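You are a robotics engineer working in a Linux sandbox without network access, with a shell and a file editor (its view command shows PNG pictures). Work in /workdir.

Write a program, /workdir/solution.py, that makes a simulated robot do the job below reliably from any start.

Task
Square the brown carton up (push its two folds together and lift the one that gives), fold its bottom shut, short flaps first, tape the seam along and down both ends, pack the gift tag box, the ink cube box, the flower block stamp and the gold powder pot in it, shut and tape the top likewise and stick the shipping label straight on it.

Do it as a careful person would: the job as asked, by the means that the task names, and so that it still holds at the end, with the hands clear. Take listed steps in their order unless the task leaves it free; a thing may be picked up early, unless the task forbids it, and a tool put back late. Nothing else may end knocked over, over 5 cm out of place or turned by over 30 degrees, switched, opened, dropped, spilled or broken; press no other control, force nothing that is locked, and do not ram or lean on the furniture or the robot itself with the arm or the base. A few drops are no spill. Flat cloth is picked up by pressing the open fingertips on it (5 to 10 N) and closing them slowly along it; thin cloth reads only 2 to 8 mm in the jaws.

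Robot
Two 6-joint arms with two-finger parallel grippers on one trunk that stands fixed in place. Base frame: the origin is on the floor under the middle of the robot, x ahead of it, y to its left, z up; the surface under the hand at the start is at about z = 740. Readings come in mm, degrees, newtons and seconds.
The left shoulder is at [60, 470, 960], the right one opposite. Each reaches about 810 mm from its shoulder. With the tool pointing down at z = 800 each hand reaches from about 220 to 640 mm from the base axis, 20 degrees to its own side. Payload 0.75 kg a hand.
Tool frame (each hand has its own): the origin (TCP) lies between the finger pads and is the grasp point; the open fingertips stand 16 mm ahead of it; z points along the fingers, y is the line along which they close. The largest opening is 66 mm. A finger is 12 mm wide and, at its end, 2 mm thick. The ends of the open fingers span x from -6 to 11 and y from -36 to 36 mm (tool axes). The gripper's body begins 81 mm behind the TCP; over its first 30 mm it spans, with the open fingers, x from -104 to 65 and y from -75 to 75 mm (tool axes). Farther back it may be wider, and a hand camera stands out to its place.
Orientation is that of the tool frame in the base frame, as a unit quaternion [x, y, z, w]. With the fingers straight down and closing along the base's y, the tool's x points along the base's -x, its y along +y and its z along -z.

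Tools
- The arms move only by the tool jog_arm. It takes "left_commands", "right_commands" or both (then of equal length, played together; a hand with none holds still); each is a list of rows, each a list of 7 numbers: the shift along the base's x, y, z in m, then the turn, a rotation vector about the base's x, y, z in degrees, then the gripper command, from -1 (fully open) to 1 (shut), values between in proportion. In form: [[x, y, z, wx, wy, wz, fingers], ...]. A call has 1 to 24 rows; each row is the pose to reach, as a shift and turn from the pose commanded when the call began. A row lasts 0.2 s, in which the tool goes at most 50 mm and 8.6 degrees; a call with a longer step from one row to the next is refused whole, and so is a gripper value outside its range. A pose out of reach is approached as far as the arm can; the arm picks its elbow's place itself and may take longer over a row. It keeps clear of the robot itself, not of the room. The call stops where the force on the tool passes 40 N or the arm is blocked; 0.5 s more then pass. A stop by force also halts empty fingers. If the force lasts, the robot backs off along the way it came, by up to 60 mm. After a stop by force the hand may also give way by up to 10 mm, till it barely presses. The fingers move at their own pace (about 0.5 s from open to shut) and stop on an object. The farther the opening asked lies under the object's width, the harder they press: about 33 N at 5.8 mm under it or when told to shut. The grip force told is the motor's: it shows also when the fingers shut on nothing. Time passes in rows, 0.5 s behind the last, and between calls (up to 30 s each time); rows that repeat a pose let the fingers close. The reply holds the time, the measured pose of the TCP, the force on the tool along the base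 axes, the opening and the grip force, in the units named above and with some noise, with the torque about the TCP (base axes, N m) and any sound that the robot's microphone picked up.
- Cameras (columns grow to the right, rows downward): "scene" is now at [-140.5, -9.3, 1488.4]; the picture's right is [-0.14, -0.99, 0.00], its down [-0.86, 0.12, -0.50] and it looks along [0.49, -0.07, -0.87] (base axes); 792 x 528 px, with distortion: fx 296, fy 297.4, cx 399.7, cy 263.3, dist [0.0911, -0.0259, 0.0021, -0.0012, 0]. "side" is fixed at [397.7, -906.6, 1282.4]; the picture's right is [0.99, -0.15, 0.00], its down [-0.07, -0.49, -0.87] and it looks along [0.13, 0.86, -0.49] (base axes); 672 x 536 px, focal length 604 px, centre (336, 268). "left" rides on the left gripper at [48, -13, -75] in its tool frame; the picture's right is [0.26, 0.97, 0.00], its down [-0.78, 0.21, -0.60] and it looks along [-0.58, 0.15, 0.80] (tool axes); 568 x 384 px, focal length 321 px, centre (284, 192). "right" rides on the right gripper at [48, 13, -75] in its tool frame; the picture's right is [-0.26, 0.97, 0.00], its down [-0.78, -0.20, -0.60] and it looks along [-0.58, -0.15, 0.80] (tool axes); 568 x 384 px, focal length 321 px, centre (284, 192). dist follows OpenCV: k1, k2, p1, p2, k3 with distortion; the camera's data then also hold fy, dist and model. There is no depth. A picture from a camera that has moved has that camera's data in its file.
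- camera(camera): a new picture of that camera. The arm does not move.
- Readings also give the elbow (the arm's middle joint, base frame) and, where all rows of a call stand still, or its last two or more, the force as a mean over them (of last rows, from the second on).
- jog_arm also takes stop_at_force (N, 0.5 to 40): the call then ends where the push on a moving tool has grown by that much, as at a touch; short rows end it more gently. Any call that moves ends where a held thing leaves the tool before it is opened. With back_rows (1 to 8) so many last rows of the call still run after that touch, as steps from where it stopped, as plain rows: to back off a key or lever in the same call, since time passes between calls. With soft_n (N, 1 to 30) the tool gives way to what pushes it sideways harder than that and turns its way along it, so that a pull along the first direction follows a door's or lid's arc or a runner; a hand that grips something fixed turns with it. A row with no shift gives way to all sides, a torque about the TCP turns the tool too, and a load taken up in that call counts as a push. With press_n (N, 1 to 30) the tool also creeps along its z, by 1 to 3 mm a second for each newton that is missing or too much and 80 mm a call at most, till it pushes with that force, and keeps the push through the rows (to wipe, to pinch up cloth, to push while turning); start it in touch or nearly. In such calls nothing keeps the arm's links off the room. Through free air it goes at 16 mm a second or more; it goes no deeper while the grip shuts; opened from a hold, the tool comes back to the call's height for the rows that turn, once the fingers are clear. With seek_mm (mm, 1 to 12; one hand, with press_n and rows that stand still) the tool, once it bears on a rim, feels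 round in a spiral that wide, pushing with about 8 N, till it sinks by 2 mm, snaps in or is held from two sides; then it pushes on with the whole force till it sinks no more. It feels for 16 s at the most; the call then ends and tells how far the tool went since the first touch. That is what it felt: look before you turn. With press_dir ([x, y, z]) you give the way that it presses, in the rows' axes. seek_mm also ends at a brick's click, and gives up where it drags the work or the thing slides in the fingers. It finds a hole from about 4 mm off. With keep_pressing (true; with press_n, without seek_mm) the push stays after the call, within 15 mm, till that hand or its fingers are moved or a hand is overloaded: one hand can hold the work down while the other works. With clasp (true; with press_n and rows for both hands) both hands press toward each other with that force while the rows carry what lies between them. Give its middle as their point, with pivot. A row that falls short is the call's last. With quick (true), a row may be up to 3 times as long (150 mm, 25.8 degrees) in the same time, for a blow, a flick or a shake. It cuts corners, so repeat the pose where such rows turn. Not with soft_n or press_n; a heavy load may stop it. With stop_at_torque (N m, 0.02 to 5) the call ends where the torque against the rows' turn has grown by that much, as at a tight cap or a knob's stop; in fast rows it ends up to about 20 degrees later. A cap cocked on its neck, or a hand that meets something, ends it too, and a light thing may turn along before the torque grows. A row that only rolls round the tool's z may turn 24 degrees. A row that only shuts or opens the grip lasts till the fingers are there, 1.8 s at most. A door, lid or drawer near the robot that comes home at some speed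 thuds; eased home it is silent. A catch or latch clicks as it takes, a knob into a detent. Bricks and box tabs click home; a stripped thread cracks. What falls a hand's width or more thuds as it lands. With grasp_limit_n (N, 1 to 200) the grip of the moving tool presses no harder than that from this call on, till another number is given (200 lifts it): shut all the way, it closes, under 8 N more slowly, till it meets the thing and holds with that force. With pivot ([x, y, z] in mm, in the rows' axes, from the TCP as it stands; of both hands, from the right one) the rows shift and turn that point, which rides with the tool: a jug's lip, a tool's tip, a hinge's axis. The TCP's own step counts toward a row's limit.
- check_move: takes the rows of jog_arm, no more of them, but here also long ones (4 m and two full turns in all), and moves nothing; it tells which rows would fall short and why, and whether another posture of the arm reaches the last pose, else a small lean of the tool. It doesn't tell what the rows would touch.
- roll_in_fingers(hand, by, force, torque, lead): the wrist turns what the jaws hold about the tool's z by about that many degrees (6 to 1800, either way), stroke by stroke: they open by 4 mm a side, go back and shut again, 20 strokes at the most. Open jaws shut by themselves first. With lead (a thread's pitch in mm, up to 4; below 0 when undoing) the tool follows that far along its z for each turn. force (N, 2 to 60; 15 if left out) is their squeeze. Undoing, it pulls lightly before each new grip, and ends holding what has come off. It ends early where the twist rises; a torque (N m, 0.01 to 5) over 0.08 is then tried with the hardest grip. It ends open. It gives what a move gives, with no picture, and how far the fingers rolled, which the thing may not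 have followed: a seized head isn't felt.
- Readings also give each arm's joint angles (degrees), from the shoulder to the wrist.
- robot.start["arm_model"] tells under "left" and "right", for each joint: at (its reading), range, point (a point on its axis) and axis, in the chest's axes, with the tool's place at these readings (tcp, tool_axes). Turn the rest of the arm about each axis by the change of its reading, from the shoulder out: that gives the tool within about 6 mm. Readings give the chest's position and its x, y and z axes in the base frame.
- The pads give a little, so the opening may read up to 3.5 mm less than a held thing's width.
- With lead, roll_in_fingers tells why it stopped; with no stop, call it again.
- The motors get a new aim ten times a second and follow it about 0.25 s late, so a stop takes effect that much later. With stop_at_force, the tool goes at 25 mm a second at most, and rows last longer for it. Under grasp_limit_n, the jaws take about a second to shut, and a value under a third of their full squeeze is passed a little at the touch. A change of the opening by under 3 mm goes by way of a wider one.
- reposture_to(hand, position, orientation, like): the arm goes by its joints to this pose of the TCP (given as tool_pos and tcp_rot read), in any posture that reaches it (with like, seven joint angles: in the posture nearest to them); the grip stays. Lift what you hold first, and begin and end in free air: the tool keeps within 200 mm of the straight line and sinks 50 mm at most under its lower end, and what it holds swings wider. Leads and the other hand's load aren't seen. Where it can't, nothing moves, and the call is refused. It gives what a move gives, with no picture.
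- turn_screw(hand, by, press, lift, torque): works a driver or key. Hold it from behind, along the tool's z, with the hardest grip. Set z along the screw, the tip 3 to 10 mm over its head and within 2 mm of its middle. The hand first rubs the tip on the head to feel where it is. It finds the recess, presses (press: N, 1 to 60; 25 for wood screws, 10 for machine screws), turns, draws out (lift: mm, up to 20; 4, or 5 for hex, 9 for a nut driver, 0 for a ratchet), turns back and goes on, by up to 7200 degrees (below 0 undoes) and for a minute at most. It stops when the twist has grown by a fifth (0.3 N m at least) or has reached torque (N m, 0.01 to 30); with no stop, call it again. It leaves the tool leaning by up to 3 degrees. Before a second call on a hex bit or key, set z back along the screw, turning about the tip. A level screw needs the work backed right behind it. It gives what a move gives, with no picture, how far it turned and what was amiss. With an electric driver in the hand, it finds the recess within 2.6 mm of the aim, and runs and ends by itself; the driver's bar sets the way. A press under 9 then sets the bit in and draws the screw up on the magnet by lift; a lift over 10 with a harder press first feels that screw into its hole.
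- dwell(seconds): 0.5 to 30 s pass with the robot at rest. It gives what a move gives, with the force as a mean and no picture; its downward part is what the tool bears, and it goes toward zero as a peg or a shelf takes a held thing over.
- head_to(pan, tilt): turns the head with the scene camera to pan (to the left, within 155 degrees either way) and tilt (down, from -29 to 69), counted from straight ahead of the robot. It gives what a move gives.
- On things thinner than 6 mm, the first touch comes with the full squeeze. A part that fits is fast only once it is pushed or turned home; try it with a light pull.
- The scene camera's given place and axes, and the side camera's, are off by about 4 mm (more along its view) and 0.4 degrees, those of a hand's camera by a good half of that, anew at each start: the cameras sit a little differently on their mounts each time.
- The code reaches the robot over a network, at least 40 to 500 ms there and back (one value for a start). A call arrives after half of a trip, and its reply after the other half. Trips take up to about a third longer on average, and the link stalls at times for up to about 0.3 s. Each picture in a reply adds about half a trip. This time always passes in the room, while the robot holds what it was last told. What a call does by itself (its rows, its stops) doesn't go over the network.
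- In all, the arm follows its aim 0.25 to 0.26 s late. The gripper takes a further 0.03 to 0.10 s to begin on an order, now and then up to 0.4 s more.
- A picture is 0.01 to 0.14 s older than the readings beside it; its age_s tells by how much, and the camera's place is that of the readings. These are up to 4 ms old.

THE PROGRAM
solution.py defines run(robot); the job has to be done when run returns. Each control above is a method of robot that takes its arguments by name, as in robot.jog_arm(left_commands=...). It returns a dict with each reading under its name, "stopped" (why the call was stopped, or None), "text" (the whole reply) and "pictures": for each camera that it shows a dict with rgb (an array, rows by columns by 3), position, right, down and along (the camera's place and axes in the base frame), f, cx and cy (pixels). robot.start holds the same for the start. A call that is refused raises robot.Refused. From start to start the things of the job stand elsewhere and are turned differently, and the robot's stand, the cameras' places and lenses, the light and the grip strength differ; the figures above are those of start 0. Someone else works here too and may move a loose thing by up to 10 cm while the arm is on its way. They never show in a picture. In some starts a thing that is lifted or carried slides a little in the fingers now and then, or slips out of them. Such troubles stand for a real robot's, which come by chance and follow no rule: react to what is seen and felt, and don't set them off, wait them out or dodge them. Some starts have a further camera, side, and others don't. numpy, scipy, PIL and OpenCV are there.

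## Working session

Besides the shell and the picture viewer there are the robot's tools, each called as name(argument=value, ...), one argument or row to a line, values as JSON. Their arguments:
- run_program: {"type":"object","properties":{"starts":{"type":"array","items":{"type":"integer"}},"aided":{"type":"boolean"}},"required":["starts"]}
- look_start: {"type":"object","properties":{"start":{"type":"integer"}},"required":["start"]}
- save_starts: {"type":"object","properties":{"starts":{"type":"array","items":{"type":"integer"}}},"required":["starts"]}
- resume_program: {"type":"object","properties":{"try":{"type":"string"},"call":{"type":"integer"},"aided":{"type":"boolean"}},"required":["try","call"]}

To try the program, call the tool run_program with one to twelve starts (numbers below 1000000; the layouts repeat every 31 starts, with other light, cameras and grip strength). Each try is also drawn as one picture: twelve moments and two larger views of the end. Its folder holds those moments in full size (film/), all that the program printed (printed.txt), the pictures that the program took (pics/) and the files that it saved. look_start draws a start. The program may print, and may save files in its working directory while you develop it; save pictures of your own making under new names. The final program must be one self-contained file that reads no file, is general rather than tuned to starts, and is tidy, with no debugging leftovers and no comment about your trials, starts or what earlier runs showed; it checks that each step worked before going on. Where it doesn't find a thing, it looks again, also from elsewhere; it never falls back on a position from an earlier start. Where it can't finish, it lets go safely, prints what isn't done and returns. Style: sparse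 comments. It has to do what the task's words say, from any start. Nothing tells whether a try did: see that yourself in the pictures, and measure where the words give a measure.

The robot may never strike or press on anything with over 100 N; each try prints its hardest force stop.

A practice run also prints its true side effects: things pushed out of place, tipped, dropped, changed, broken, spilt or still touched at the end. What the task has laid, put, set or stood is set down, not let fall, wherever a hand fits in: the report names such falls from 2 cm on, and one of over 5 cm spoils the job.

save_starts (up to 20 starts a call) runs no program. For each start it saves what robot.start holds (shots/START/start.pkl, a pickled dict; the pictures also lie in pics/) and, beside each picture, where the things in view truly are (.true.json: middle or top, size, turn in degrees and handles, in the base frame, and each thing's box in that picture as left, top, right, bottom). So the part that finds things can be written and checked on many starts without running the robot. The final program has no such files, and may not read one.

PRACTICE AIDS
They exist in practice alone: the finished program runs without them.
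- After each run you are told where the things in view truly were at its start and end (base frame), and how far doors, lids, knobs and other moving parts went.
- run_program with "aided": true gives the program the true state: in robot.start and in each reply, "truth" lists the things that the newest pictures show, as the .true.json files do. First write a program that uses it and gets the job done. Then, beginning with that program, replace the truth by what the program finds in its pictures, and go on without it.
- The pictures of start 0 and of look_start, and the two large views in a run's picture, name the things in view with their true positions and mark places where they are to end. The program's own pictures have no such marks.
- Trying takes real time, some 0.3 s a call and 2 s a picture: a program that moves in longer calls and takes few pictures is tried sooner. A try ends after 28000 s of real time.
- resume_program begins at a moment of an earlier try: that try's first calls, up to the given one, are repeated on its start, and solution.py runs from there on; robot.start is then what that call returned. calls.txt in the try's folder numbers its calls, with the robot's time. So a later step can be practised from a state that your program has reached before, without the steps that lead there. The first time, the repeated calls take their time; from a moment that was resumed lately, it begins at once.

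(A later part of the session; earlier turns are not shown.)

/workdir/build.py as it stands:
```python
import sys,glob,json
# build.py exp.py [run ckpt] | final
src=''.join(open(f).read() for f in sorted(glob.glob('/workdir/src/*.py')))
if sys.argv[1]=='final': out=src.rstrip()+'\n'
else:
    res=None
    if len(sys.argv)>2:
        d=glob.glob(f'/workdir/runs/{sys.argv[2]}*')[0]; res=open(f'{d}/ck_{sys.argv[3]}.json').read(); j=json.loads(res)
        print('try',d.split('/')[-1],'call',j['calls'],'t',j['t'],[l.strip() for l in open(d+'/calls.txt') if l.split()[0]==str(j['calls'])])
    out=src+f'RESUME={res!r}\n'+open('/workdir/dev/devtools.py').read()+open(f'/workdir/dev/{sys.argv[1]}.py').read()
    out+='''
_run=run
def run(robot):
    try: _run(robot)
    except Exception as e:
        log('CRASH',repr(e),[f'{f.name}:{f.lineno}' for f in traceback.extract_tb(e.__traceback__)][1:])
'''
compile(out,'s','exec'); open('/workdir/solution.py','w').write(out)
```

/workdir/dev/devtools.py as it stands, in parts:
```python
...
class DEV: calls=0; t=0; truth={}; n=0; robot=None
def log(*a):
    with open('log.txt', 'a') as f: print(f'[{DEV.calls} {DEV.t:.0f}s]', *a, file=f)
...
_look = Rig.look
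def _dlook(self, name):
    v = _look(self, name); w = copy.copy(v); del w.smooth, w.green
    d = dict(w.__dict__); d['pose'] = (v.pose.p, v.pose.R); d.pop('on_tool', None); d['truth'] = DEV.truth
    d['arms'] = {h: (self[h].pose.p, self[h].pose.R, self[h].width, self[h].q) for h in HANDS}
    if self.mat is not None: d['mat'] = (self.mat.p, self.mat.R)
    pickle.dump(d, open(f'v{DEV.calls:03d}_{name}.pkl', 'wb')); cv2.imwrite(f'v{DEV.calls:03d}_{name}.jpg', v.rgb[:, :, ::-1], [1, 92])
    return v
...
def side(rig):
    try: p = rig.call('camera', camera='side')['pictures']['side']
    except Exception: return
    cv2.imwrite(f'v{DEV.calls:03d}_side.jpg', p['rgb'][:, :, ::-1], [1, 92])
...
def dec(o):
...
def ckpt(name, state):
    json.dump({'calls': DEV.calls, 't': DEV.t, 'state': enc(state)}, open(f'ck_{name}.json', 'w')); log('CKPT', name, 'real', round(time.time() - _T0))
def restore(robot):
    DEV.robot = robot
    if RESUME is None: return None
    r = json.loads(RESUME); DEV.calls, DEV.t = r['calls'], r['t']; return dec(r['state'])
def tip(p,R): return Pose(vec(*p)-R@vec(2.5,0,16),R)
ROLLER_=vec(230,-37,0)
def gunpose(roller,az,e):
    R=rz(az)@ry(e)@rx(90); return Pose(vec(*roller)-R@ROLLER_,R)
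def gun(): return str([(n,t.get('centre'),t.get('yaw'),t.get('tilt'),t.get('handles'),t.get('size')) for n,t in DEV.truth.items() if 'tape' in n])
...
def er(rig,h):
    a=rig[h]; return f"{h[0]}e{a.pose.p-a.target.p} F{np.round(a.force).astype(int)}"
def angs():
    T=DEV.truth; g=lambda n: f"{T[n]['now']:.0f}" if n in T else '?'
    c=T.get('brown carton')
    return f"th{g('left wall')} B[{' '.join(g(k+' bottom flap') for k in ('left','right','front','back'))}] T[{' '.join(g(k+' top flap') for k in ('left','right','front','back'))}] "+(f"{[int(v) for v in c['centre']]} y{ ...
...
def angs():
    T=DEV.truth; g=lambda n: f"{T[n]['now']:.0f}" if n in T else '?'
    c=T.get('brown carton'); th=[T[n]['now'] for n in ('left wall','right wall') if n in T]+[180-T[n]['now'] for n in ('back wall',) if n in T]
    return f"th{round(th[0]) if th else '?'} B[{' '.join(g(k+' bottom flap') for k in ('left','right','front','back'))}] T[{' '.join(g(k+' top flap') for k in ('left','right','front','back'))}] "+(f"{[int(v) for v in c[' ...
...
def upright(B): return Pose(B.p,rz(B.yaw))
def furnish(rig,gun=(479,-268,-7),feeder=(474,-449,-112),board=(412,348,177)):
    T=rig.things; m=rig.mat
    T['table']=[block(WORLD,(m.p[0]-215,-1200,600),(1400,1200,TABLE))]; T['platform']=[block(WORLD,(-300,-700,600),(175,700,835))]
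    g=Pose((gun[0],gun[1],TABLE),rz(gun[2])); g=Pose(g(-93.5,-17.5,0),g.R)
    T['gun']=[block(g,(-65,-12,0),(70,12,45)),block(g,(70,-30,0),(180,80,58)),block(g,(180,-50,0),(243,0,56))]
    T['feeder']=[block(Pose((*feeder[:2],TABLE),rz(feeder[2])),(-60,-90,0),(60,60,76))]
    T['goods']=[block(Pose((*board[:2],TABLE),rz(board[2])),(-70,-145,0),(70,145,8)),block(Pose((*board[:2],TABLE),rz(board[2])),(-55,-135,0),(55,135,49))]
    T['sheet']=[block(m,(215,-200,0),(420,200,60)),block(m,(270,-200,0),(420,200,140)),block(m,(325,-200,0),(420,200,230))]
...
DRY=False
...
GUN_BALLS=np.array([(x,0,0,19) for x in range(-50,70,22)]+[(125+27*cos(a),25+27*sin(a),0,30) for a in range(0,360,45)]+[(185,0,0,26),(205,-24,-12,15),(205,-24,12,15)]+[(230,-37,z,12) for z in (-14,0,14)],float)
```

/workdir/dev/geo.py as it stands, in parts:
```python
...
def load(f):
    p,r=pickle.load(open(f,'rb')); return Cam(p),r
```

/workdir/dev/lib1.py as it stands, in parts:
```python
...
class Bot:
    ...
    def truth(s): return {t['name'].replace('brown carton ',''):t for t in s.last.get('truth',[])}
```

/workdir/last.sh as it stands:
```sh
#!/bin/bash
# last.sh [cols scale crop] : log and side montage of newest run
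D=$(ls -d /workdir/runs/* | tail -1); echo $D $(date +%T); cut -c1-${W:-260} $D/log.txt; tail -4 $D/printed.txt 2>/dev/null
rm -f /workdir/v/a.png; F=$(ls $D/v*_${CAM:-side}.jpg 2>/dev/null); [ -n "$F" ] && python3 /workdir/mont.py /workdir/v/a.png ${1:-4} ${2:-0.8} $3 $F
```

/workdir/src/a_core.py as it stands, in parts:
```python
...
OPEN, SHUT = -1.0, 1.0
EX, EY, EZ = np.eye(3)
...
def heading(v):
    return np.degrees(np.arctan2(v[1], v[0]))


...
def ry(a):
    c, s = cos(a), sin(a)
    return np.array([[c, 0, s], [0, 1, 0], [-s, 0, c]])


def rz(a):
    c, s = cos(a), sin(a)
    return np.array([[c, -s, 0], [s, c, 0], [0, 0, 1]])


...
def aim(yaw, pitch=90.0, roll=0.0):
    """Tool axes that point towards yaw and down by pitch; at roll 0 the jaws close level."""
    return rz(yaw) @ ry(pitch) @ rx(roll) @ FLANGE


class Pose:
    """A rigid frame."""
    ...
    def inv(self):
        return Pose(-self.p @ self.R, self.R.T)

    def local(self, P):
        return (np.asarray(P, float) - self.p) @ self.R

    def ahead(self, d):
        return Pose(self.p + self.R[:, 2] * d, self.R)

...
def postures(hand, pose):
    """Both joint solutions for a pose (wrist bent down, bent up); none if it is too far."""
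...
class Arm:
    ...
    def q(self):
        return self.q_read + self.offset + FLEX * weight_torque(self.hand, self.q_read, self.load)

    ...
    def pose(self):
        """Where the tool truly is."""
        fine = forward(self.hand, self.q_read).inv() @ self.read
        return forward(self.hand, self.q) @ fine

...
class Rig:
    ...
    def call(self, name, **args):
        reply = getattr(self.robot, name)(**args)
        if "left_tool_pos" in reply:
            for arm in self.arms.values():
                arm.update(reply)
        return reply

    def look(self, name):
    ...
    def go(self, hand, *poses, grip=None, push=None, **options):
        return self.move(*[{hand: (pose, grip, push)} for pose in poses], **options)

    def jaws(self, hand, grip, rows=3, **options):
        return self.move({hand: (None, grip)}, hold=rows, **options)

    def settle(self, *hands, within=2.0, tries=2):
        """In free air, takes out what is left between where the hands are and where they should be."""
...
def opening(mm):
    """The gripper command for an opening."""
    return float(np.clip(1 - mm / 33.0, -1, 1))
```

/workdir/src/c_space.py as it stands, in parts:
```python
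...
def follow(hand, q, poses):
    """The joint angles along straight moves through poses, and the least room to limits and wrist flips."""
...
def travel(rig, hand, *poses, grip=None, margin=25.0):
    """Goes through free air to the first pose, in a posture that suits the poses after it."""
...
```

View /workdir/start0/pics/000_side.png

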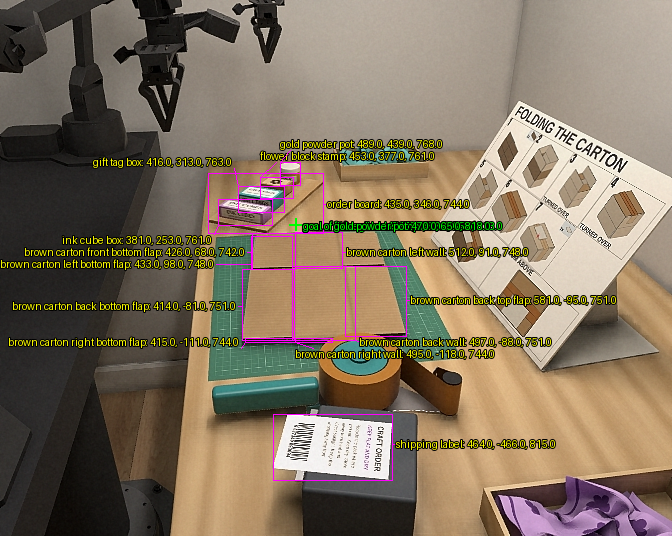

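```bash
cd /workdir && ls runs/01[0-9]*/ | head -150 | tr '\n' ' '; cat dev/e9.py dev/e10.py dev/e11.py dev/e12.py | head -90
```

```text
runs/010_start22/: calls.txt film film.png log.txt pics printed.txt solution.py v033_scene.jpg v033_scene.pkl v035_right.jpg v035_right.pkl v037_right.jpg v037_right.pkl v039_right.jpg v039_right.pkl v041_right.jpg v041_right.pkl  runs/011_start22/: calls.txt ck_at.json ck_up.json ck_upright.json film film.png log.txt pics printed.txt solution.py v034_right.jpg v034_right.pkl v036_right.jpg v036_right.pkl v038_right.jpg v038_right.pkl v041_right.jpg v041_right.pkl v044_right.jpg v044_right.pkl v046_side.jpg v048_side.jpg v049_right.jpg v049_right.pkl v052_side.jpg v053_right.jpg v053_right.pkl v054_scene.jpg v054_scene.pkl  runs/012_start22/: calls.txt ck_on.json ck_rolled.json film film.png log.txt pics printed.txt solution.py v059_side.jpg v060_left.jpg v060_left.pkl v062_side.jpg v063_left.jpg v063_left.pkl v065_side.jpg v066_left.jpg v066_left.pkl v068_side.jpg v069_left.jpg v069_left.pkl v071_side.jpg v072_left.jpg v072_left.pkl  runs/013_start22/: calls.txt film film.png log.txt pics printed.txt solution.py v035_side.jpg v040_side.jpg v041_left.jpg v041_left.pkl v044_side.jpg v049_side.jpg v052_side.jpg v057_side.jpg v060_side.jpg v065_side.jpg v068_side.jpg v073_side.jpg  runs/014_start22/: calls.txt ck_above.json ck_on.json ck_rolled.json ck_tilted.json film film.png log.txt pics printed.txt solution.py v040_side.jpg v041_left.jpg v041_left.pkl v047_side.jpg v048_left.jpg v048_left.pkl v050_side.jpg v051_left.jpg v051_left.pkl v053_side.jpg v054_left.jpg v054_left.pkl v056_side.jpg v057_left.jpg v057_left.pkl v059_side.jpg v060_left.jpg v060_left.pkl v062_side.jpg v063_left.jpg v063_left.pkl v065_side.jpg v066_left.jpg v066_left.pkl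  runs/015_start22/: calls.txt film film.png log.txt pics printed.txt solution.py v054_side.jpg v055_left.jpg v055_left.pkl v057_side.jpg v058_left.jpg v058_left.pkl v060_side.jpg v061_left.jpg def run(robot):
    S=restore(robot); rig=S['rig']; a=rig['right']
    H=vec(356,-257,769)
    rig.swing('right',Pose(H+vec(42,0,120),aim(180,90)))
    rig.swing('left',Pose((400,-20,900),aim(-75,30,180)))
    for dz,pitch,X in ((-7,0,44),(0,0,44),(7,0,44),(14,0,44),(-5,30,50)):
        side(rig); t=DEV.truth['teal tape gun']; G=Pose(t['handles'][0],rz(t['yaw']))
        P=G@Pose((X,0,dz),ry(-pitch)@aim(180,90))
        rig.go('right',P+EZ*25,grip=opening(44)); rig.settle('right'); rig.go('right',P,speed=10); rig.jaws('right',SHUT,4)
        a.load=(0.35,vec(70,-15,0))
        rig.go('right',P+EZ*30,speed=10,hold=5); side(rig); log(dz,pitch,gun(),st(rig,'right'))
        if dz==-7: rig.look('left')
        rig.go('right',P,speed=10); a.load=None; rig.jaws('right',opening(44))
def run(robot):
    S=restore(robot); rig=S['rig']; a=rig['right']; hold=S['hold']
    az=-25; s=rz(az)[:,0]; P=vec(500,0,753+12)
    T=lambda p,e: gunpose(p,az,e)@hold
    def shot():
        side(rig); rig.look('left'); g=a.pose@hold.inv(); log(gun()[18:],'exp',g.p,g(93.5,17.5,0),g(ROLLER_),tr('brown')[:50],st(rig,'right')[24:])
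    rig.go('left',Pose((450,150,800),aim(-95,8,90)))
    rig.go('right',T(P-EZ*25,60),speed=6,hold=8); shot()
    rig.go('right',T(P-EZ*25-s*80,60),speed=5); shot()
    rig.go('right',T(P-EZ*25-s*20,60),speed=5); shot()
    rig.go('right',T(P-EZ*15-s*20,30),speed=15,hold=8)
    rig.go('right',T(P-EZ*15-s*80,30),speed=5); shot()
    rig.go('right',T(P-EZ*20-s*20,85),speed=15,hold=8)
    rig.go('right',T(P-EZ*20-s*80,85),speed=5); shot()
    rig.go('right',T(P+EZ*25-s*60,50),speed=15); shot()
def shot(rig,*k):
    side(rig); log(tr(*k) if k else tr('left wall','brown'),DEV.truth.get('back wall',{}).get('centre'),'|',st(rig,'left')[24:],'|',st(rig,'right')[24:])
def run(robot):
    S=restore(robot); rig=S['rig']
    X=442; yl=244; hy=yl-216; W=40
    def arc(a,push,pitch,up=0):
        R=aim(90,pitch,90); c=vec(X,hy-150*cos(a)+push+W/sin(pitch),748+150*sin(a)+up)
        return Pose(c-R@vec(2.5,W/2,16),R)
    L=tip((X,yl,745),aim(-90,48))
    rig.swing('left',L+vec(0,15,90)); rig.go('left',L+vec(0,12,0),L,speed=15)
    rig.swing('right',arc(21,-12,50,2).ahead(-120))
    rig.go('right',arc(21,-12,50,2),speed=15,grip=opening(W)); shot(rig)
    for a,p in ((21,6),(26,10),(35,10),(50,8),(70,6),(90,5)):
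        rig.go('right',arc(a,p,50 if a<60 else 45),speed=10); shot(rig)
    ckpt('sq',S)
    rig.call('dwell',seconds=20); shot(rig)
    for a in (80,70,55,40,25):
        rig.go('right',arc(a,-6,45,6),speed=12); shot(rig)
    ckpt('back',S)
def shot(rig,*k):
    side(rig); log(tr('left wall','brown','left bottom','front bottom','back bottom'),'|',st(rig,'left')[24:],'|',st(rig,'right')[24:])
def run(robot):
    S=restore(robot); rig=S['rig']
    X=452; hy=33; W=40
    def arc(a,push,pitch,up=0):
        R=aim(90,pitch,90); c=vec(X,hy-150*cos(a)+push+W/sin(pitch),748+150*sin(a)+up)
        return Pose(c-R@vec(2.5,W/2,16),R)
    rig.go('right',arc(90,-6,45,-14),speed=5); shot(rig)
    L=rig['left'].target
    rig.go('left',L+vec(0,40,10),L+vec(0,80,110),speed=15); shot(rig)
    t=DEV.truth['left bottom flap']; h=vec(*t['pivot']); log(t); h[2]=825
    at=lambda a,r,yaw: tip(h+vec(-r*cos(a)-3*sin(a),-r*sin(a)+3*cos(a),0),aim(yaw,25))
    rig.go('left',at(-30,45,-70)+EZ*40,at(-30,45,-70),grip=SHUT,speed=20); shot(rig)
    rig.go('left',at(0,45,-70),at(20,45,-65),at(45,45,-55),speed=10); shot(rig)
    rig.go('left',at(70,45,-45),at(92,45,-40),speed=10); shot(rig); rig.look('scene')
    ckpt('in',S)
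    rig.go('left',*[at(a,45,y) for a,y in ((70,-45),(45,-55),(20,-65),(-10,-70))],speed=10); shot(rig)
    rig.call('dwell',seconds=10); shot(rig)
    rig.go('left',*[at(a,45,y) for a,y in ((20,-65),(45,-55),(70,-45),(100,-40))],speed=10); shot(rig)
    rig.go('right',arc(88,-10,45,5),arc(80,-10,45,10),arc(80,-10,45,10).ahead(-60),speed=5); shot(rig)
    ckpt('lock',S)
    rig.go('left',at(80,45,-45),speed=5); shot(rig)
    rig.go('left',at(50,45,-55),speed=5); shot(rig)
    rig.call('dwell',seconds=10); shot(rig)
```

View /workdir/runs/043_start1/v226_side.jpg

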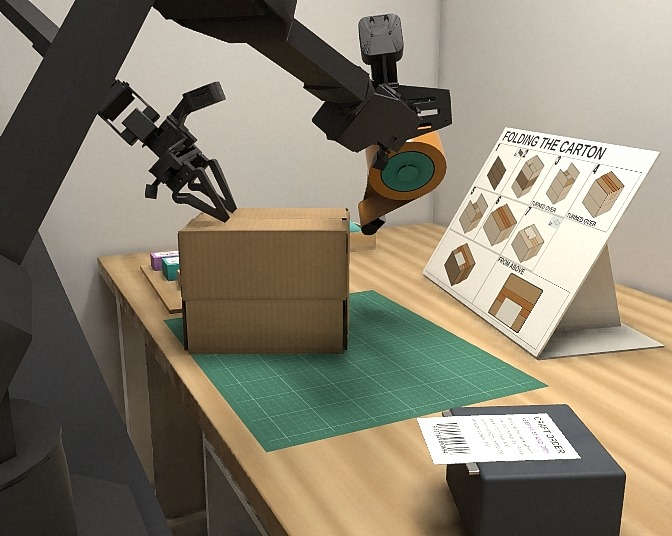

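```bash
cd /workdir && cat mont.py; python3 mont.py v/a.png 3 1.0 runs/010_start22/v035_right.jpg runs/010_start22/v037_right.jpg runs/010_start22/v039_right.jpg runs/010_start22/v041_right.jpg runs/014_start22/v048_left.jpg runs/014_start22/v051_left.jpg runs/014_start22/v054_left.jpg runs/014_start22/v060_left.jpg runs/014_start22/v066_left.jpg; cat runs/013*/log.txt | cut -c1-250; cat runs/014*/log.txt | cut -c1-330
```

```text
import sys,cv2,numpy as np
def mont(files,out,cols,crop=None,scale=1.0,labels=None):
    ims=[]
    for i,f in enumerate(files):
        im=cv2.imread(f) if isinstance(f,str) else f
        if im is None: continue
        if crop: im=im[crop[1]:crop[3],crop[0]:crop[2]]
        im=cv2.resize(im,None,fx=scale,fy=scale,interpolation=cv2.INTER_CUBIC if scale>1 else cv2.INTER_AREA)
        t=labels[i] if labels else (f.split('/')[-1] if isinstance(f,str) else str(i))
        cv2.putText(im,t,(3,14),0,0.5,(0,255,255),1)
        ims.append(im)
    H=max(i.shape[0] for i in ims);W=max(i.shape[1] for i in ims)
    rows=(len(ims)+cols-1)//cols
    o=np.zeros((H*rows,W*cols,3),np.uint8)
    for k,im in enumerate(ims):
        o[k//cols*H:k//cols*H+im.shape[0],k%cols*W:k%cols*W+im.shape[1]]=im
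    cv2.imwrite(out,o)
if __name__=='__main__':
    out,cols,scale=sys.argv[1],int(sys.argv[2]),float(sys.argv[3])
    a=sys.argv[4:];crop=None
    if a[0].count(',')==3: crop=[int(x) for x in a[0].split(',')];a=a[1:]
    mont(a,out,cols,crop,scale)
[40 62s] -7 0 [('teal tape gun', [452.0, -238.0, 790.0], 1.0, 9, [[360.0, -257.0, 804.0]], [307.0, 125.0, 58.0])] r p[ 400.  -258.5  788.9] err[ 0.  -1.5 -3.1] [-0.4  0.3  0.4] F[ -0.4  -0.2 -11.1] w21.8
[49 72s] 0 0 [('teal tape gun', [452.0, -237.0, 790.0], 2.0, 9, [[360.0, -257.0, 805.0]], [307.0, 125.0, 58.0])] r p[ 400.  -257.9  795.7] err[-1.  -1.6 -3.3] [-0.2  0.3  0.2] F[ -0.8  -0.7 -10.6] w21.8
[57 82s] 7 0 [('teal tape gun', [451.0, -233.0, 793.0], 3.0, 3, [[359.0, -255.0, 798.0]], [307.0, 125.0, 58.0])] r p[ 400.6 -254.6  802.2] err[-1.4 -0.1 -3.8] [-0.4  0.6  0.2] F[ -0.2  -0.2 -11.1] w21.6
[65 92s] 14 0 [('teal tape gun', [452.0, -229.0, 794.0], 3.0, 3, [[360.0, -252.0, 799.0]], [307.0, 125.0, 58.0])] r p[ 401.9 -251.4  809.1] err[-1.1  0.3 -3.9] [-0.4  0.6  0.1] F[  0.   -0.6 -10.1] w21.6
[73 103s] -5 30 [('teal tape gun', [451.0, -227.0, 793.0], 4.0, 2, [[359.0, -251.0, 796.0]], [307.0, 125.0, 58.0])] r p[ 408.  -249.2  789.4] err[-3.  -0.8 -4.6] [-0.4  0.6  0.3] F[  4.6   3.9 -10.7] w21.8
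[37 57s] [49.4 -0.4  6.5]
[41 60s] [('teal tape gun', [452.0, -237.0, 937.0], 0.0, 1, [[358.0, -254.0, 938.0]], [307.0, 125.0, 58.0])] exp [ 357.7 -256.4  936.9] [ 451.1 -238.6  936.6] [ 587.8 -292.7  936.1] brown carton@[440.0, 125.0, 742.0] y-90.0 t0 ] err[ 1.1  0.3 -1.8] [-0.2  0.3 -0.4] F[ -0.9   1.1 -10.2] w21.6 [  31.5   12.8   95.8   -0.1   71.7 -
[48 72s] [('teal tape gun', [467.0, 20.0, 939.0], -23.0, 91, [[406.0, 46.0, 1006.0]], [307.0, 125.0, 58.0])] exp [ 407.2   43.4 1002.7] [468.8  15.  935.9] [499.    1.  792.7] brown carton@[440.0, 125.0, 742.0] y-90.0 t0 rr[-0.7  0.6 -2. ] [0.  0.2 0.3] F[ 6.9  7.3 -9.2] w21.6 [ 47.5  33.6 102.  -24.5 -48.3 -17.3]
[48 72s] CKPT above real 33
[51 74s] [('teal tape gun', [470.0, 18.0, 909.0], -22.0, 91, [[407.0, 44.0, 975.0]], [307.0, 125.0, 58.0])] exp [408.3  42.  971.9] [470.9  13.7 906. ] [503.4   0.3 763.3] brown carton@[440.0, 125.0, 745.0] y-90.0 t2 rr[ 1.  -0.7  5.5] [ 0.3 -0.8  0. ] F[-7.2 -6.5  2.2] w21.6 [ 47.4  38.2 101.7 -22.6 -52.8 -20.8]
[51 74s] CKPT on real 38
[54 77s] [('teal tape gun', [426.0, 38.0, 909.0], -22.0, 91, [[363.0, 64.0, 976.0]], [307.0, 125.0, 58.0])] exp [365.4  62.5 972.4] [428.1  33.6 907. ] [461.4  19.7 764.5] brown carton@[440.0, 125.0, 742.0] y-90.0 t0 rr[ 3.5 -1.6  6.2] [ 0.2 -1.2 -0.4] F[ 6.4  8.4 -9. ] w21.6 [ 53.8  36.7 104.9 -13.8 -53.1 -26.8]
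[57 80s] [('teal tape gun', [382.0, 58.0, 909.0], -22.0, 91, [[319.0, 85.0, 976.0]], [307.0, 125.0, 58.0])] exp [321.3  83.5 973. ] [383.9  54.6 907.5] [417.2  41.1 765. ] brown carton@[440.0, 125.0, 742.0] y-90.0 t0 rr[ 4.7 -1.7  6.7] [ 0.4 -1.2 -0.6] F[ 5.3  8.7 -6.5] w21.6 [ 60.7  35.9 106.5  -4.9 -53.3 -32.3]
[57 80s] CKPT rolled real 49
[60 82s] [('teal tape gun', [352.0, 70.0, 933.0], -23.0, 91, [[291.0, 97.0, 1001.0]], [307.0, 125.0, 58.0])] exp [293.8  95.4 998.3] [354.9  66.4 931.4] [384.5  52.3 788.1] brown carton@[440.0, 125.0, 742.0] y-90.0 t0 rr[ 3.4 -2.6 -1.5] [ 0.1  0.3 -0.4] F[  5.1   8.9 -10.7] w21.6 [ 65.   31.6 107.4   0.3 -49.  -34.2]
[63 86s] [('teal tape gun', [415.0, 42.0, 940.0], 98.0, 91, [[399.0, 48.0, 1034.0]], [307.0, 125.0, 58.0])] exp [ 398.9   46.  1029. ] [414.7  38.3 935.6] [365.6  61.3 799. ] brown carton@[440.0, 125.0, 742.0] y-90.0 t0 rr[ 1.3 -1.8 -0.9] [-0.1 -0.  -0.3] F[-0.9 -0.3 -9.2] w21.6 [ 52.6  29.8 104.8 -17.2 -46.   12.5]
[66 90s] [('teal tape gun', [471.0, 17.0, 884.0], 154.0, 91, [[506.0, -1.0, 971.0]], [307.0, 125.0, 58.0])] exp [502.6  -1.5 967.1] [467.9  14.2 879.9] [357.6  65.6 797.6] brown carton@[440.0, 125.0, 742.0] y-90.0 t0 rr[ 1.  -0.9 -0.4] [-0.7 -0.6 -0.2] F[-8.  -5.7  0.4] w21.6 [ 41.6  40.4  97.4 -30.  -51.9  54.3]
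[66 90s] CKPT tilted real 66
```

View /workdir/v/a.png

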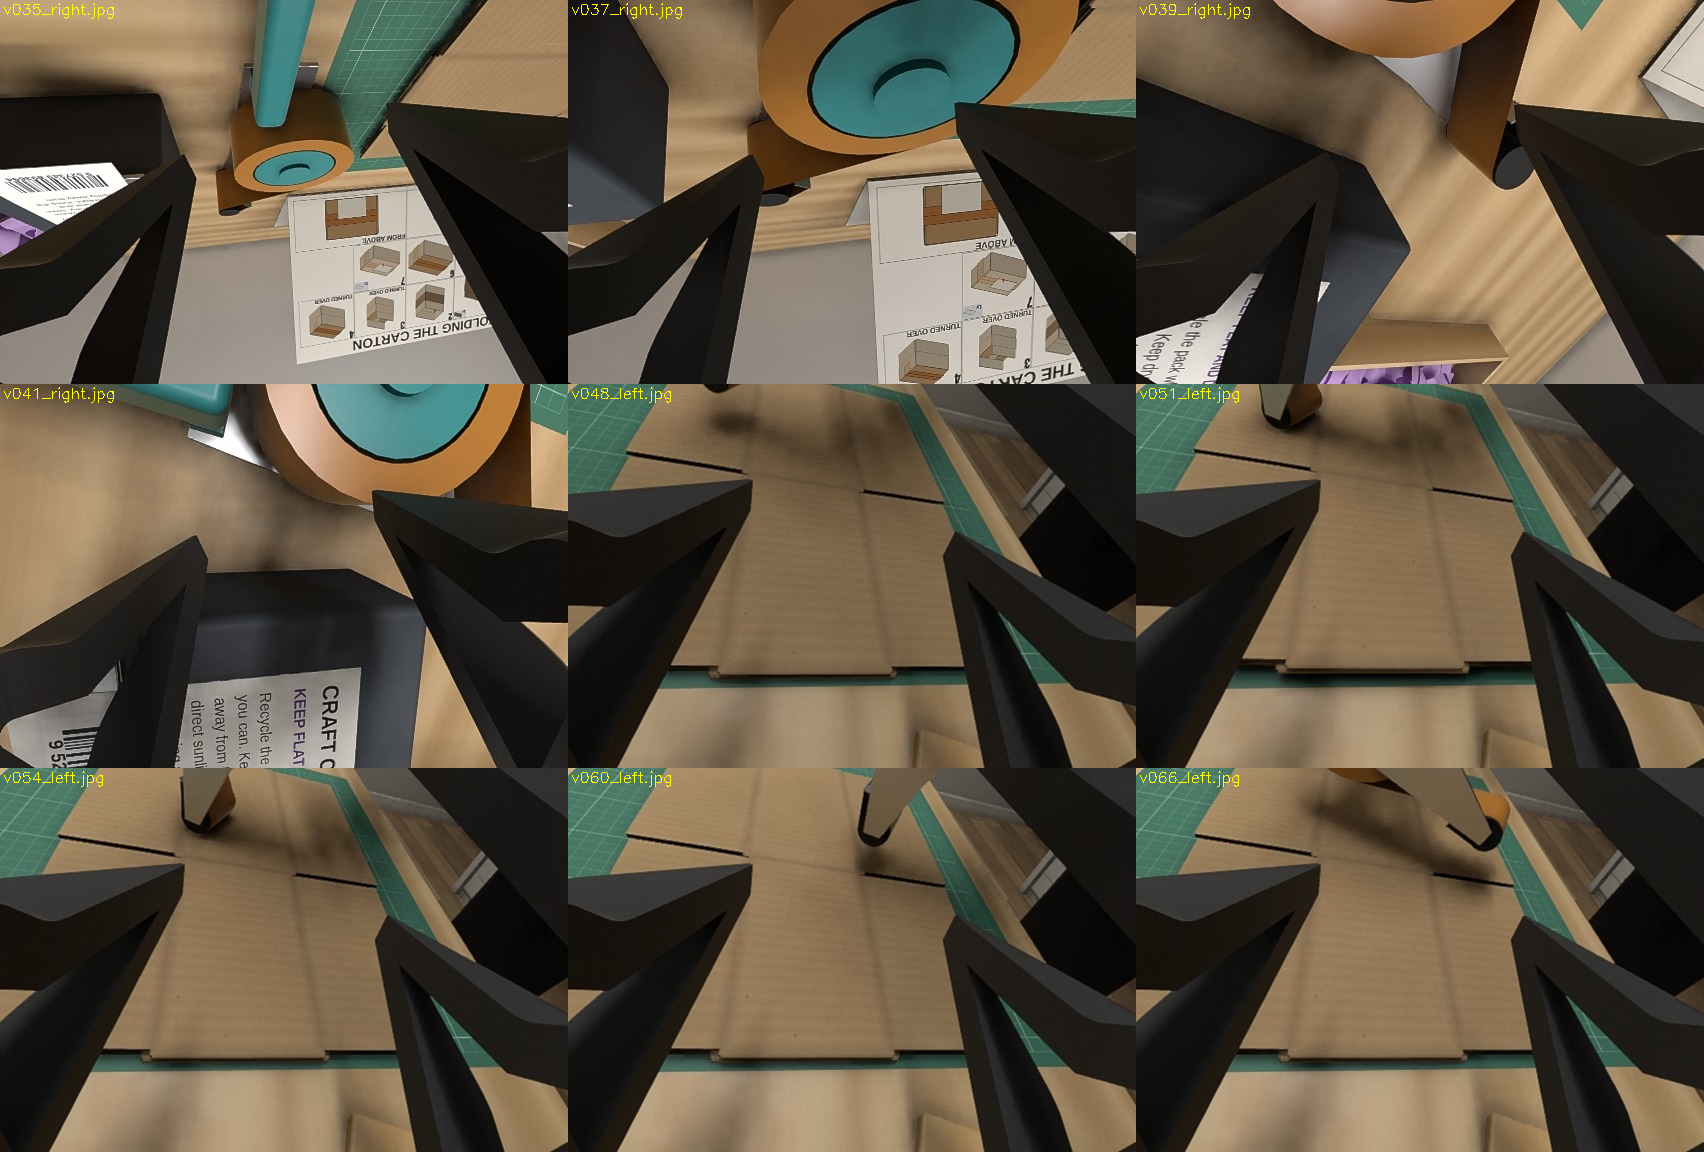

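```bash
cd /workdir && cat >> dev/devtools.py <<'E'
def gunerr(rig,hold,tag=''):
    """true gun against belief, in the believed gun frame"""
    if DRY: return
    side(rig)
    if 'teal tape gun' not in DEV.truth: rig.look('scene')
    t=DEV.truth.get('teal tape gun')
    if not t: log(tag,'no gun'); return
    g=rig['right'].pose@hold.inv(); h=g.local(t['handles'][0]); c=g.local(t['centre']); d=c-h
    log(tag,'handle',h,'droop',round(np.degrees(np.arctan2(d[2],d[0])),1),'swing',round(heading(d)-10.6,1),'w',rig['right'].width,angs().split('] T')[0],er(rig,'left'),er(rig,'right'))
def takegun(rig,S,X=52,dz=4,pitch=0,gun=(479,-268,-7)):
    R=rig['right']; G=Pose((*gun[:2],769),rz(gun[2])); G=Pose(G(-93.5,-17.5,0),G.R); hold=Pose((X,0,dz),ry(-pitch)@aim(180,90)); P=G@hold
    rig.go('right',P.ahead(-40),grip=opening(44)); rig.settle('right'); rig.go('right',P,speed=10); rig.jaws('right',SHUT,4)
    hold=S['hold']=G.inv()@R.pose; R.load=(0.4,hold.inv()(110,10,0)); R.cargo=np.c_[hold.inv()(GUN_BALLS[:,:3]),GUN_BALLS[:,3]]; rig.things.pop('gun',None)
    return G,hold
E
cat > dev/f17.py <<'E'
def run(robot):
    S=restore(robot); rig=S['rig']; L=rig['left']; R=rig['right']; furnish(rig); box=S['box']
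    for X,dz,pitch in ((50,6,0),(52,14,0),(56,0,25),(56,6,25),(58,-3,45)):
        G,hold=takegun(rig,S,X,dz,pitch); P=G@hold
        rig.go('right',P+EZ*80,speed=10); gunerr(rig,hold,(X,dz,pitch))
        rig.call('dwell',seconds=6); gunerr(rig,hold,'dwell')
        rig.go('right',P,speed=10); R.load=None; rig.jaws('right',opening(44)); rig.go('right',P.ahead(-40))
E
python3 build.py f17 043 shut; python3 dev/dry.py
```

```text
try 043_start1 call 214 t 310.6 ['214 311.2 s camera']
  takegun:1045 r:gun 1
  takegun:1045 r:gun -13
  run:1052 r:table 9
  run:1054 r:table -1
  run:1054 r:table -1
  takegun:1045 r:table 7
  takegun:1045 r:table 7
  run:1052 r:table 9
  run:1054 r:table -1
  run:1054 r:table -1
  takegun:1045 r:table -10
  takegun:1045 r:table -46
  takegun:1045 r:table -46
  run:1052 r:table 9
  run:1054 r:table -1
  run:1054 r:table -1
  takegun:1045 r:table 5
  takegun:1045 r:table 5
  run:1052 r:table 9
  run:1054 r:table -1
  run:1054 r:table -1
  takegun:1045 r:table -7
  takegun:1045 r:table -35
  takegun:1045 r:table -35
  run:1052 r:table 9
  run:1054 r:table -1
  run:1054 r:table -1
dry ok 0.2 s
```

resume_program(
  try="043_start1",
  call=214,
  aided=true,
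)

```text
start 1: the program ran to its end; ended at 423 s after 55 calls; force stops 0; side effects: wc carton back bottom is still touched; wc carton front bottom is still touched; picture: runs/044_start1/film.png
truly, at the start (base frame, mm): brown carton middle [486.0, 75.0, 742.0], turned -84.0 degrees; gift tag box middle [414.0, 386.0, 763.0], turned 177.0 degrees; brown carton inside top [446.0, 71.0, 818.0], turned -84.0 degrees; ink cube box middle [417.0, 456.0, 761.0], turned 177.0 degrees; flower block stamp middle [410.0, 312.0, 761.0], turned 177.0 degrees; gold powder pot middle [407.0, 240.0, 768.0], turned 177.0 degrees; shipping label middle [450.0, -440.0, 815.0], turned -112.0 degrees; brown carton back bottom flap middle [417.0, -82.0, 751.0], turned to 0.0 degrees (shut 90.0, open 0.0); brown carton right bottom flap middle [424.0, -112.0, 744.0], turned to -0.0 degrees (shut 90.0, open 0.0); brown carton front bottom flap middle [402.0, 67.0, 742.0], turned to 0.0 degrees (shut 90.0, open 0.0); brown carton left bottom flap middle [403.0, 97.0, 748.0], turned to 0.0 degrees (shut 90.0, open 0.0); brown carton back wall middle [500.0, -74.0, 751.0], turned to 178.0 degrees (shut 90.0, open 0.0); brown carton right wall middle [503.0, -104.0, 744.0], turned to 2.0 degrees (shut 90.0, open 0.0); brown carton left wall middle [483.0, 105.0, 748.0], turned to 2.0 degrees (shut 90.0, open 0.0); brown carton back top flap middle [584.0, -66.0, 751.0], turned to 0.0 degrees (shut 90.0, open 0.0); order board middle [412.0, 348.0, 744.0], turned 177.0 degrees
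truly, at the end (base frame, mm): brown carton middle [411.0, -11.0, 861.0], turned -25.0 degrees; gift tag box middle [414.0, 386.0, 763.0], turned 177.0 degrees; brown carton inside top [444.0, 59.0, 901.0], turned -25.0 degrees; ink cube box middle [417.0, 456.0, 761.0], turned 177.0 degrees; flower block stamp middle [410.0, 312.0, 761.0], turned 177.0 degrees; gold powder pot middle [407.0, 240.0, 768.0], turned 177.0 degrees; shipping label middle [450.0, -440.0, 815.0], turned -112.0 degrees; brown carton left bottom flap middle [384.0, 85.0, 903.0], turned to 90.0 degrees (shut 90.0, open 0.0); brown carton front bottom flap middle [427.0, 24.0, 907.0], turned to 90.3 degrees (shut 90.0, open 0.0); brown carton back bottom flap middle [466.0, 91.0, 907.0], turned to 90.3 degrees (shut 90.0, open 0.0); brown carton left wall middle [350.0, 103.0, 861.0], turned to 87.4 degrees (shut 90.0, open 0.0); teal tape gun middle [485.0, -274.0, 769.0], turned -8.0 degrees; brown carton back wall middle [483.0, 125.0, 861.0], turned to 92.6 degrees (shut 90.0, open 0.0); brown carton right bottom flap middle [510.0, 29.0, 903.0], turned to 90.0 degrees (shut 90.0, open 0.0); brown carton left top flap middle [350.0, 103.0, 781.0], turned to 0.0 degrees (shut 90.0, open 0.0); brown carton front top flap middle [411.0, -10.0, 778.0], turned to 0.7 degrees (shut 90.0, open 0.0)
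truly, parts that move: brown carton back bottom flap turns from 90 (shut) to 0 (open) degrees: 0 at the start, 0 to 90.3 on the way, 90.3 at the end; brown carton right bottom flap turns from 90 (shut) to 0 (open) degrees: -0 at the start, -0 to 90 on the way, 90 at the end; brown carton front bottom flap turns from 90 (shut) to 0 (open) degrees: 0 at the start, 0 to 90.3 on the way, 90.3 at the end; brown carton left bottom flap turns from 90 (shut) to 0 (open) degrees: 0 at the start, 0 to 90 on the way, 90 at the end; brown carton back wall turns from 90 (shut) to 0 (open) degrees: 178 at the start, 92.5 to 178 on the way, 92.6 at the end; brown carton right wall turns from 90 (shut) to 0 (open) degrees: 2 at the start, 2 to 87.5 on the way, 87.4 at the end; brown carton left wall turns from 90 (shut) to 0 (open) degrees: 2 at the start, 2 to 87.5 on the way, 87.4 at the end; brown carton back top flap turns from 90 (shut) to 0 (open) degrees: 0 at the start, 0 to 0 on the way, 0 at the end
```

```bash
cd /workdir && ./last.sh 5 0.6 150,150,672,536
```

```text
/workdir/runs/044_start1 19:15:00
[220 320s] (50, 6, 0) handle [ 7.3 -0.2 19.5] droop -24.6 swing 0.7 w 21.7 th87 B[90 90 90 90 le[-0.6  1.5 -1. ] F[-1 -2 23] re[ 0.6  1.8 -3.7] F[  1  -1 -11]
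[222 328s] dwell handle [ 8.1 -0.8 19.8] droop -25.0 swing 1.3 w 21.7 th87 B[90 90 90 90 le[-0.6  1.5 -1. ] F[ 0 -2 20] re[ 2.   2.6 -0.7] F[ 2  2 -8]
[232 344s] (52, 14, 0) handle [ 3.7 -5.2 15. ] droop -17.4 swing 0.9 w 21.7 th87 B[90 90 90 90 le[-0.5  1.6 -1. ] F[-1  0 22] re[ 0.9 -1.4 -4.1] F[  0   1 -10]
[234 351s] dwell handle [ 3.2 -4.7 15.4] droop -17.5 swing 0.7 w 21.7 th87 B[90 90 90 90 le[-0.5  1.7 -1. ] F[ 0  0 20] re[ 2.3 -0.9 -1.3] F[ 3  2 -9]
[244 368s] (56, 0, 25) handle [4.7 2.6 3.2] droop -2.2 swing -0.6 w 21.7 th87 B[90 90 90 90 le[-0.5  1.7 -1. ] F[-1  0 19] re[ 1.  -0.  -0.4] F[  1   1 -11]
[246 375s] dwell handle [4.4 2.1 3.8] droop -2.9 swing -0.3 w 21.7 th87 B[90 90 90 90 le[-0.5  1.7 -1. ] F[-1  0 21] re[2.2 0.2 1.9] F[ 3  3 -9]
[254 388s] (56, 6, 25) handle [3.4 1.  2.2] droop -1.4 swing -0.9 w 21.7 th87 B[90 90 90 90 le[-0.5  1.7 -1. ] F[-1  0 22] re[-0.6  1.1 -0.7] F[  1  -1 -12]
[256 396s] dwell handle [ 3.2 -0.   2.4] droop -1.8 swing -0.2 w 21.7 th87 B[90 90 90 90 le[-0.5  1.7 -1. ] F[-1  0 21] re[0.7 2.  2.4] F[  2   1 -11]
[264 410s] (58, -3, 45) handle [ 4.4 -0.2  2.2] droop -1.4 swing -1.0 w 21.7 th87 B[90 90 90 90 le[-0.5  1.7 -1. ] F[ 0  0 21] re[ 0.6 -2.5 -1.6] F[  0   1 -11]
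[266 417s] dwell handle [4.9 0.2 1.9] droop -1.2 swing -0.6 w 21.7 th87 B[90 90 90 90 le[-0.5  1.7 -1. ] F[-1  1 21] re[ 2.1 -1.6  1. ] F[  2   2 -10]
```

```bash
cd /workdir && cat > dev/off2.py <<'E'
import glob,sys,time
src=''.join(open(f).read() for f in sorted(glob.glob('/workdir/src/*.py')))+'RESUME=None\n'+open('/workdir/dev/devtools.py').read()
exec(compile(src,'lib','exec')); DRY=True
E
cat > dev/k3.py <<'E'
exec(open('/workdir/dev/off2.py').read())
path=[(140,-50,82),(119,-50,82),(119,0,80),(108,12,72),(40,12,60),(-108,12,40),(-119,0,32),(-119,-50,30),(-119,-50,55)]
for pitch in (25,35,45):
  for flip in (180,0):
    hold=Pose((56,0,3),ry(-pitch)@aim(flip,90))
    print('pitch',pitch,'flip',flip)
    for az in (-90,-75,-60,-45,-30,-15,0,15,30,45,60):
        row=[]
        for c in ((420,0),(420,60),(420,120),(470,0),(470,60),(470,120),(470,190)):
            m=[]
            for top in (910.5,838):
                U=Pose((*c,top),rz(az)); P=[gunpose(U(s,0,z),az,e)@hold for s,z,e in path]
                r=[(follow('right',q,P)[1],q[4]) for q in postures('right',P[0])]
                m.append(max(r) if r else (-1,0))
            row.append(' '.join(f"{int(v):3d}{'+' if s>0 else '-'}" if v>0 else '  . ' for v,s in m))
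        if any(ch.isdigit() for ch in ''.join(row)): print(f'{az:4d}',' |'.join(row))
E
python3 dev/k3.py
```

```text
pitch 25 flip 180
 -45   4+   .  |  .    .  |  .    .  | 10+   .  |  .    .  |  .    .  |  .    . 
 -30  10+   .  | 16+   .  |  7+   1+ | 11+   .  | 18+   .  |  6+   1+ |  .    . 
 -15   3+  13- |  2+   .  |  .    .  |  .   13- |  .    .  |  .    .  |  .    . 
   0   6-  15- |  .    .  |  .    .  |  .    .  |  .    .  |  .    .  |  .    . 
pitch 25 flip 0
 -15   3+   .  |  .    .  |  .    .  |  .    .  |  .    .  |  .    .  |  .    . 
pitch 35 flip 180
 -30  26+  15+ | 19+  13+ |  .    .  | 27+  16+ | 19+  13+ |  .    .  |  .    . 
 -15  18+   .  | 22+  12+ |  .    .  | 17+   .  |  .    .  |  .    .  |  .    . 
   0   .    2- |  .    .  |  .    .  |  .    .  |  .    .  |  .    .  |  .    . 
pitch 35 flip 0
pitch 45 flip 180
 -30  27+  21+ |  .    4+ |  .    .  | 27+  21+ |  .    5+ |  .    .  |  .    . 
 -15  24+  22+ |  .   17+ |  .    .  |  .   13+ |  .    .  |  .    .  |  .    . 
pitch 45 flip 0
```

```bash
cd /workdir && cat > dev/f18.py <<'E'
def run(robot):
    S=restore(robot); rig=S['rig']; L=rig['left']; R=rig['right']; furnish(rig); box=S['box']
    G,hold=takegun(rig,S,56,3,35); P=G@hold; R.contact=hold.inv()(ROLLER_)
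    rig.go('right',P+EZ*100,speed=15); gunerr(rig,hold,'up')
    U=upright(box.pose); T=lambda s,z,e: gunpose(U(s,0,49.5+z),U.yaw,e)@hold; u=U.R[:,0]
    travel(rig,'right',T(145,-50,82),T(121,-50,82),T(121,0,80),T(108,12,72),T(40,12,60),T(-108,12,40)); rig.settle('right'); gunerr(rig,hold,'far')
    ckpt('gun',S)
    rig.go('right',T(122,-50,82),speed=6); gunerr(rig,hold,'touch')
    rig.go('right',T(120,-50,82),push=-u*6,speed=6); gunerr(rig,hold,'press')
    rig.go('right',T(120,-5,82),push=-u*6,speed=6); gunerr(rig,hold,'up')
    rig.go('right',T(116,8,80),push=-u*4-EZ*4,speed=4); rig.go('right',T(105,12,76),push=-u*2-EZ*8,speed=4); gunerr(rig,hold,'over')
    rig.go('right',T(40,12,65),push=-u*2-EZ*8,speed=6); gunerr(rig,hold,'top'); rig.look('scene')
    ckpt('half',S)
E
python3 build.py f18 043 shut; python3 dev/dry.py
```

```text
try 043_start1 call 214 t 310.6 ['214 311.2 s camera']
  takegun:1045 r:gun 11; r:room 33 q4 26 step 26
  takegun:1045 r:gun -1
  takegun:1045 r:gun -13
CKPT gun
  run:1058 r:carton 11
  run:1059 r:carton -14
CRASH KeyError('pictures') ['run:1059', '_dlook:900', 'look:296']
dry ok 0.1 s
```

```bash
cd /workdir && cat > /tmp/t.py <<'E'
exec(open('/workdir/dev/off2.py').read())
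S=dec(json.load(open('/workdir/runs/043_start1/ck_shut.json'))['state']); print(S['box'].flaps, S['box'].pose.p, S['rig'].things['carton'] is S['box'], S['rig'].things['carton'].flaps)
E
python3 /tmp/t.py; sed -i "s/^def furnish(rig,/def furnish(rig,/" dev/devtools.py; python3 - <<'E'
s=open('/workdir/dev/devtools.py').read()
s=s.replace("DEV.calls, DEV.t = r['calls'], r['t']; return dec(r['state'])","DEV.calls, DEV.t = r['calls'], r['t']; S=dec(r['state'])\n    if 'box' in S and 'rig' in S: S['rig'].things['carton']=S['box']\n    return S")
s=s.replace("def _dlook(self, name):\n","def _dlook(self, name):\n    if DRY: return\n")
open('/workdir/dev/devtools.py','w').write(s)
E
python3 build.py f18 043 shut; python3 dev/dry.py
```

```text
{((1, 0), 1): 89.8, ((1, 0), -1): -0.0, ((-1, 0), 1): 89.8, ((-1, 0), -1): 0.0, ((0, 1), 1): 90.1, ((0, 1), -1): 0.1, ((0, -1), 1): 90.1, ((0, -1), -1): 1.0} [446.   56.6 861. ] False {((1, 0), 1): 89.3, ((1, 0), -1): -0.0, ((-1, 0), 1): 89.3, ((-1, 0), -1): 0.0, ((0, 1), 1): 73.3, ((0, 1), -1): 0.1, ((0, -1), 1): 73.1, ((0, -1), -1): 1.8}
try 043_start1 call 214 t 310.6 ['214 311.2 s camera']
  takegun:1048 r:gun 11; r:room 33 q4 26 step 26
  takegun:1048 r:gun -1
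  takegun:1048 r:gun -13
CKPT gun
  run:1058 r:carton 2
  run:1059 r:carton -0
  run:1060 r:carton -1
  run:1061 r:carton -0
  run:1061 r:carton 1
  run:1062 r:carton -0
CKPT half
dry ok 0.1 s
```

resume_program(
  try="043_start1",
  call=214,
  aided=true,
)

```text
start 1: the program ran to its end; ended at 351 s after 23 calls; force stops 4, the hardest at 40 N; side effects: wc carton back bottom is still touched; wc carton front bottom is still touched; wc gun is still touched; picture: runs/045_start1/film.png
truly, at the start (base frame, mm): brown carton middle [486.0, 75.0, 742.0], turned -84.0 degrees; gift tag box middle [414.0, 386.0, 763.0], turned 177.0 degrees; brown carton inside top [446.0, 71.0, 818.0], turned -84.0 degrees; ink cube box middle [417.0, 456.0, 761.0], turned 177.0 degrees; flower block stamp middle [410.0, 312.0, 761.0], turned 177.0 degrees; gold powder pot middle [407.0, 240.0, 768.0], turned 177.0 degrees; shipping label middle [450.0, -440.0, 815.0], turned -112.0 degrees; brown carton back bottom flap middle [417.0, -82.0, 751.0], turned to 0.0 degrees (shut 90.0, open 0.0); brown carton right bottom flap middle [424.0, -112.0, 744.0], turned to -0.0 degrees (shut 90.0, open 0.0); brown carton front bottom flap middle [402.0, 67.0, 742.0], turned to 0.0 degrees (shut 90.0, open 0.0); brown carton left bottom flap middle [403.0, 97.0, 748.0], turned to 0.0 degrees (shut 90.0, open 0.0); brown carton back wall middle [500.0, -74.0, 751.0], turned to 178.0 degrees (shut 90.0, open 0.0); brown carton right wall middle [503.0, -104.0, 744.0], turned to 2.0 degrees (shut 90.0, open 0.0); brown carton left wall middle [483.0, 105.0, 748.0], turned to 2.0 degrees (shut 90.0, open 0.0); brown carton back top flap middle [584.0, -66.0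, 751.0], turned to 0.0 degrees (shut 90.0, open 0.0); order board middle [412.0, 348.0, 744.0], turned 177.0 degrees
truly, at the end (base frame, mm): brown carton middle [352.0, 22.0, 861.0], turned -22.0 degrees; gift tag box middle [414.0, 386.0, 763.0], turned 177.0 degrees; brown carton inside top [381.0, 93.0, 901.0], turned -22.0 degrees; ink cube box middle [417.0, 456.0, 761.0], turned 177.0 degrees; flower block stamp middle [410.0, 312.0, 761.0], turned 177.0 degrees; gold powder pot middle [407.0, 240.0, 768.0], turned 177.0 degrees; shipping label middle [450.0, -440.0, 815.0], turned -112.0 degrees; brown carton front bottom flap middle [366.0, 57.0, 916.0], turned to 77.1 degrees (shut 90.0, open 0.0); brown carton back bottom flap middle [401.0, 127.0, 912.0], turned to 82.6 degrees (shut 90.0, open 0.0); brown carton right bottom flap middle [448.0, 68.0, 904.0], turned to 89.5 degrees (shut 90.0, open 0.0); teal tape gun middle [504.0, 21.0, 950.0], turned -57.0 degrees; brown carton left bottom flap middle [319.0, 117.0, 904.0], turned to 89.4 degrees (shut 90.0, open 0.0); brown carton back wall middle [415.0, 163.0, 861.0], turned to 92.4 degrees (shut 90.0, open 0.0); brown carton right wall middle [483.0, 53.0, 861.0], turned to 87.6 degrees (shut 90.0, open 0.0); brown carton left wall middle [284.0, 132.0, 861.0], turned to 87.6 degrees (shut 90.0, open 0.0); brown carton front top flap middle [352.0, 23.0, 778.0], turned to 0.7 degrees (shut 90.0, open 0.0)
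truly, parts that move: brown carton back bottom flap turns from 90 (shut) to 0 (open) degrees: 0 at the start, 0 to 90.3 on the way, 82.6 at the end; brown carton right bottom flap turns from 90 (shut) to 0 (open) degrees: -0 at the start, -0 to 90 on the way, 89.5 at the end; brown carton front bottom flap turns from 90 (shut) to 0 (open) degrees: 0 at the start, 0 to 90.3 on the way, 77.1 at the end; brown carton left bottom flap turns from 90 (shut) to 0 (open) degrees: 0 at the start, 0 to 90 on the way, 89.4 at the end; brown carton back wall turns from 90 (shut) to 0 (open) degrees: 178 at the start, 92.4 to 178 on the way, 92.4 at the end; brown carton right wall turns from 90 (shut) to 0 (open) degrees: 2 at the start, 2 to 87.7 on the way, 87.6 at the end; brown carton left wall turns from 90 (shut) to 0 (open) degrees: 2 at the start, 2 to 87.7 on the way, 87.6 at the end; brown carton back top flap turns from 90 (shut) to 0 (open) degrees: 0 at the start, 0 to 1.2 on the way, 0.8 at the end
```

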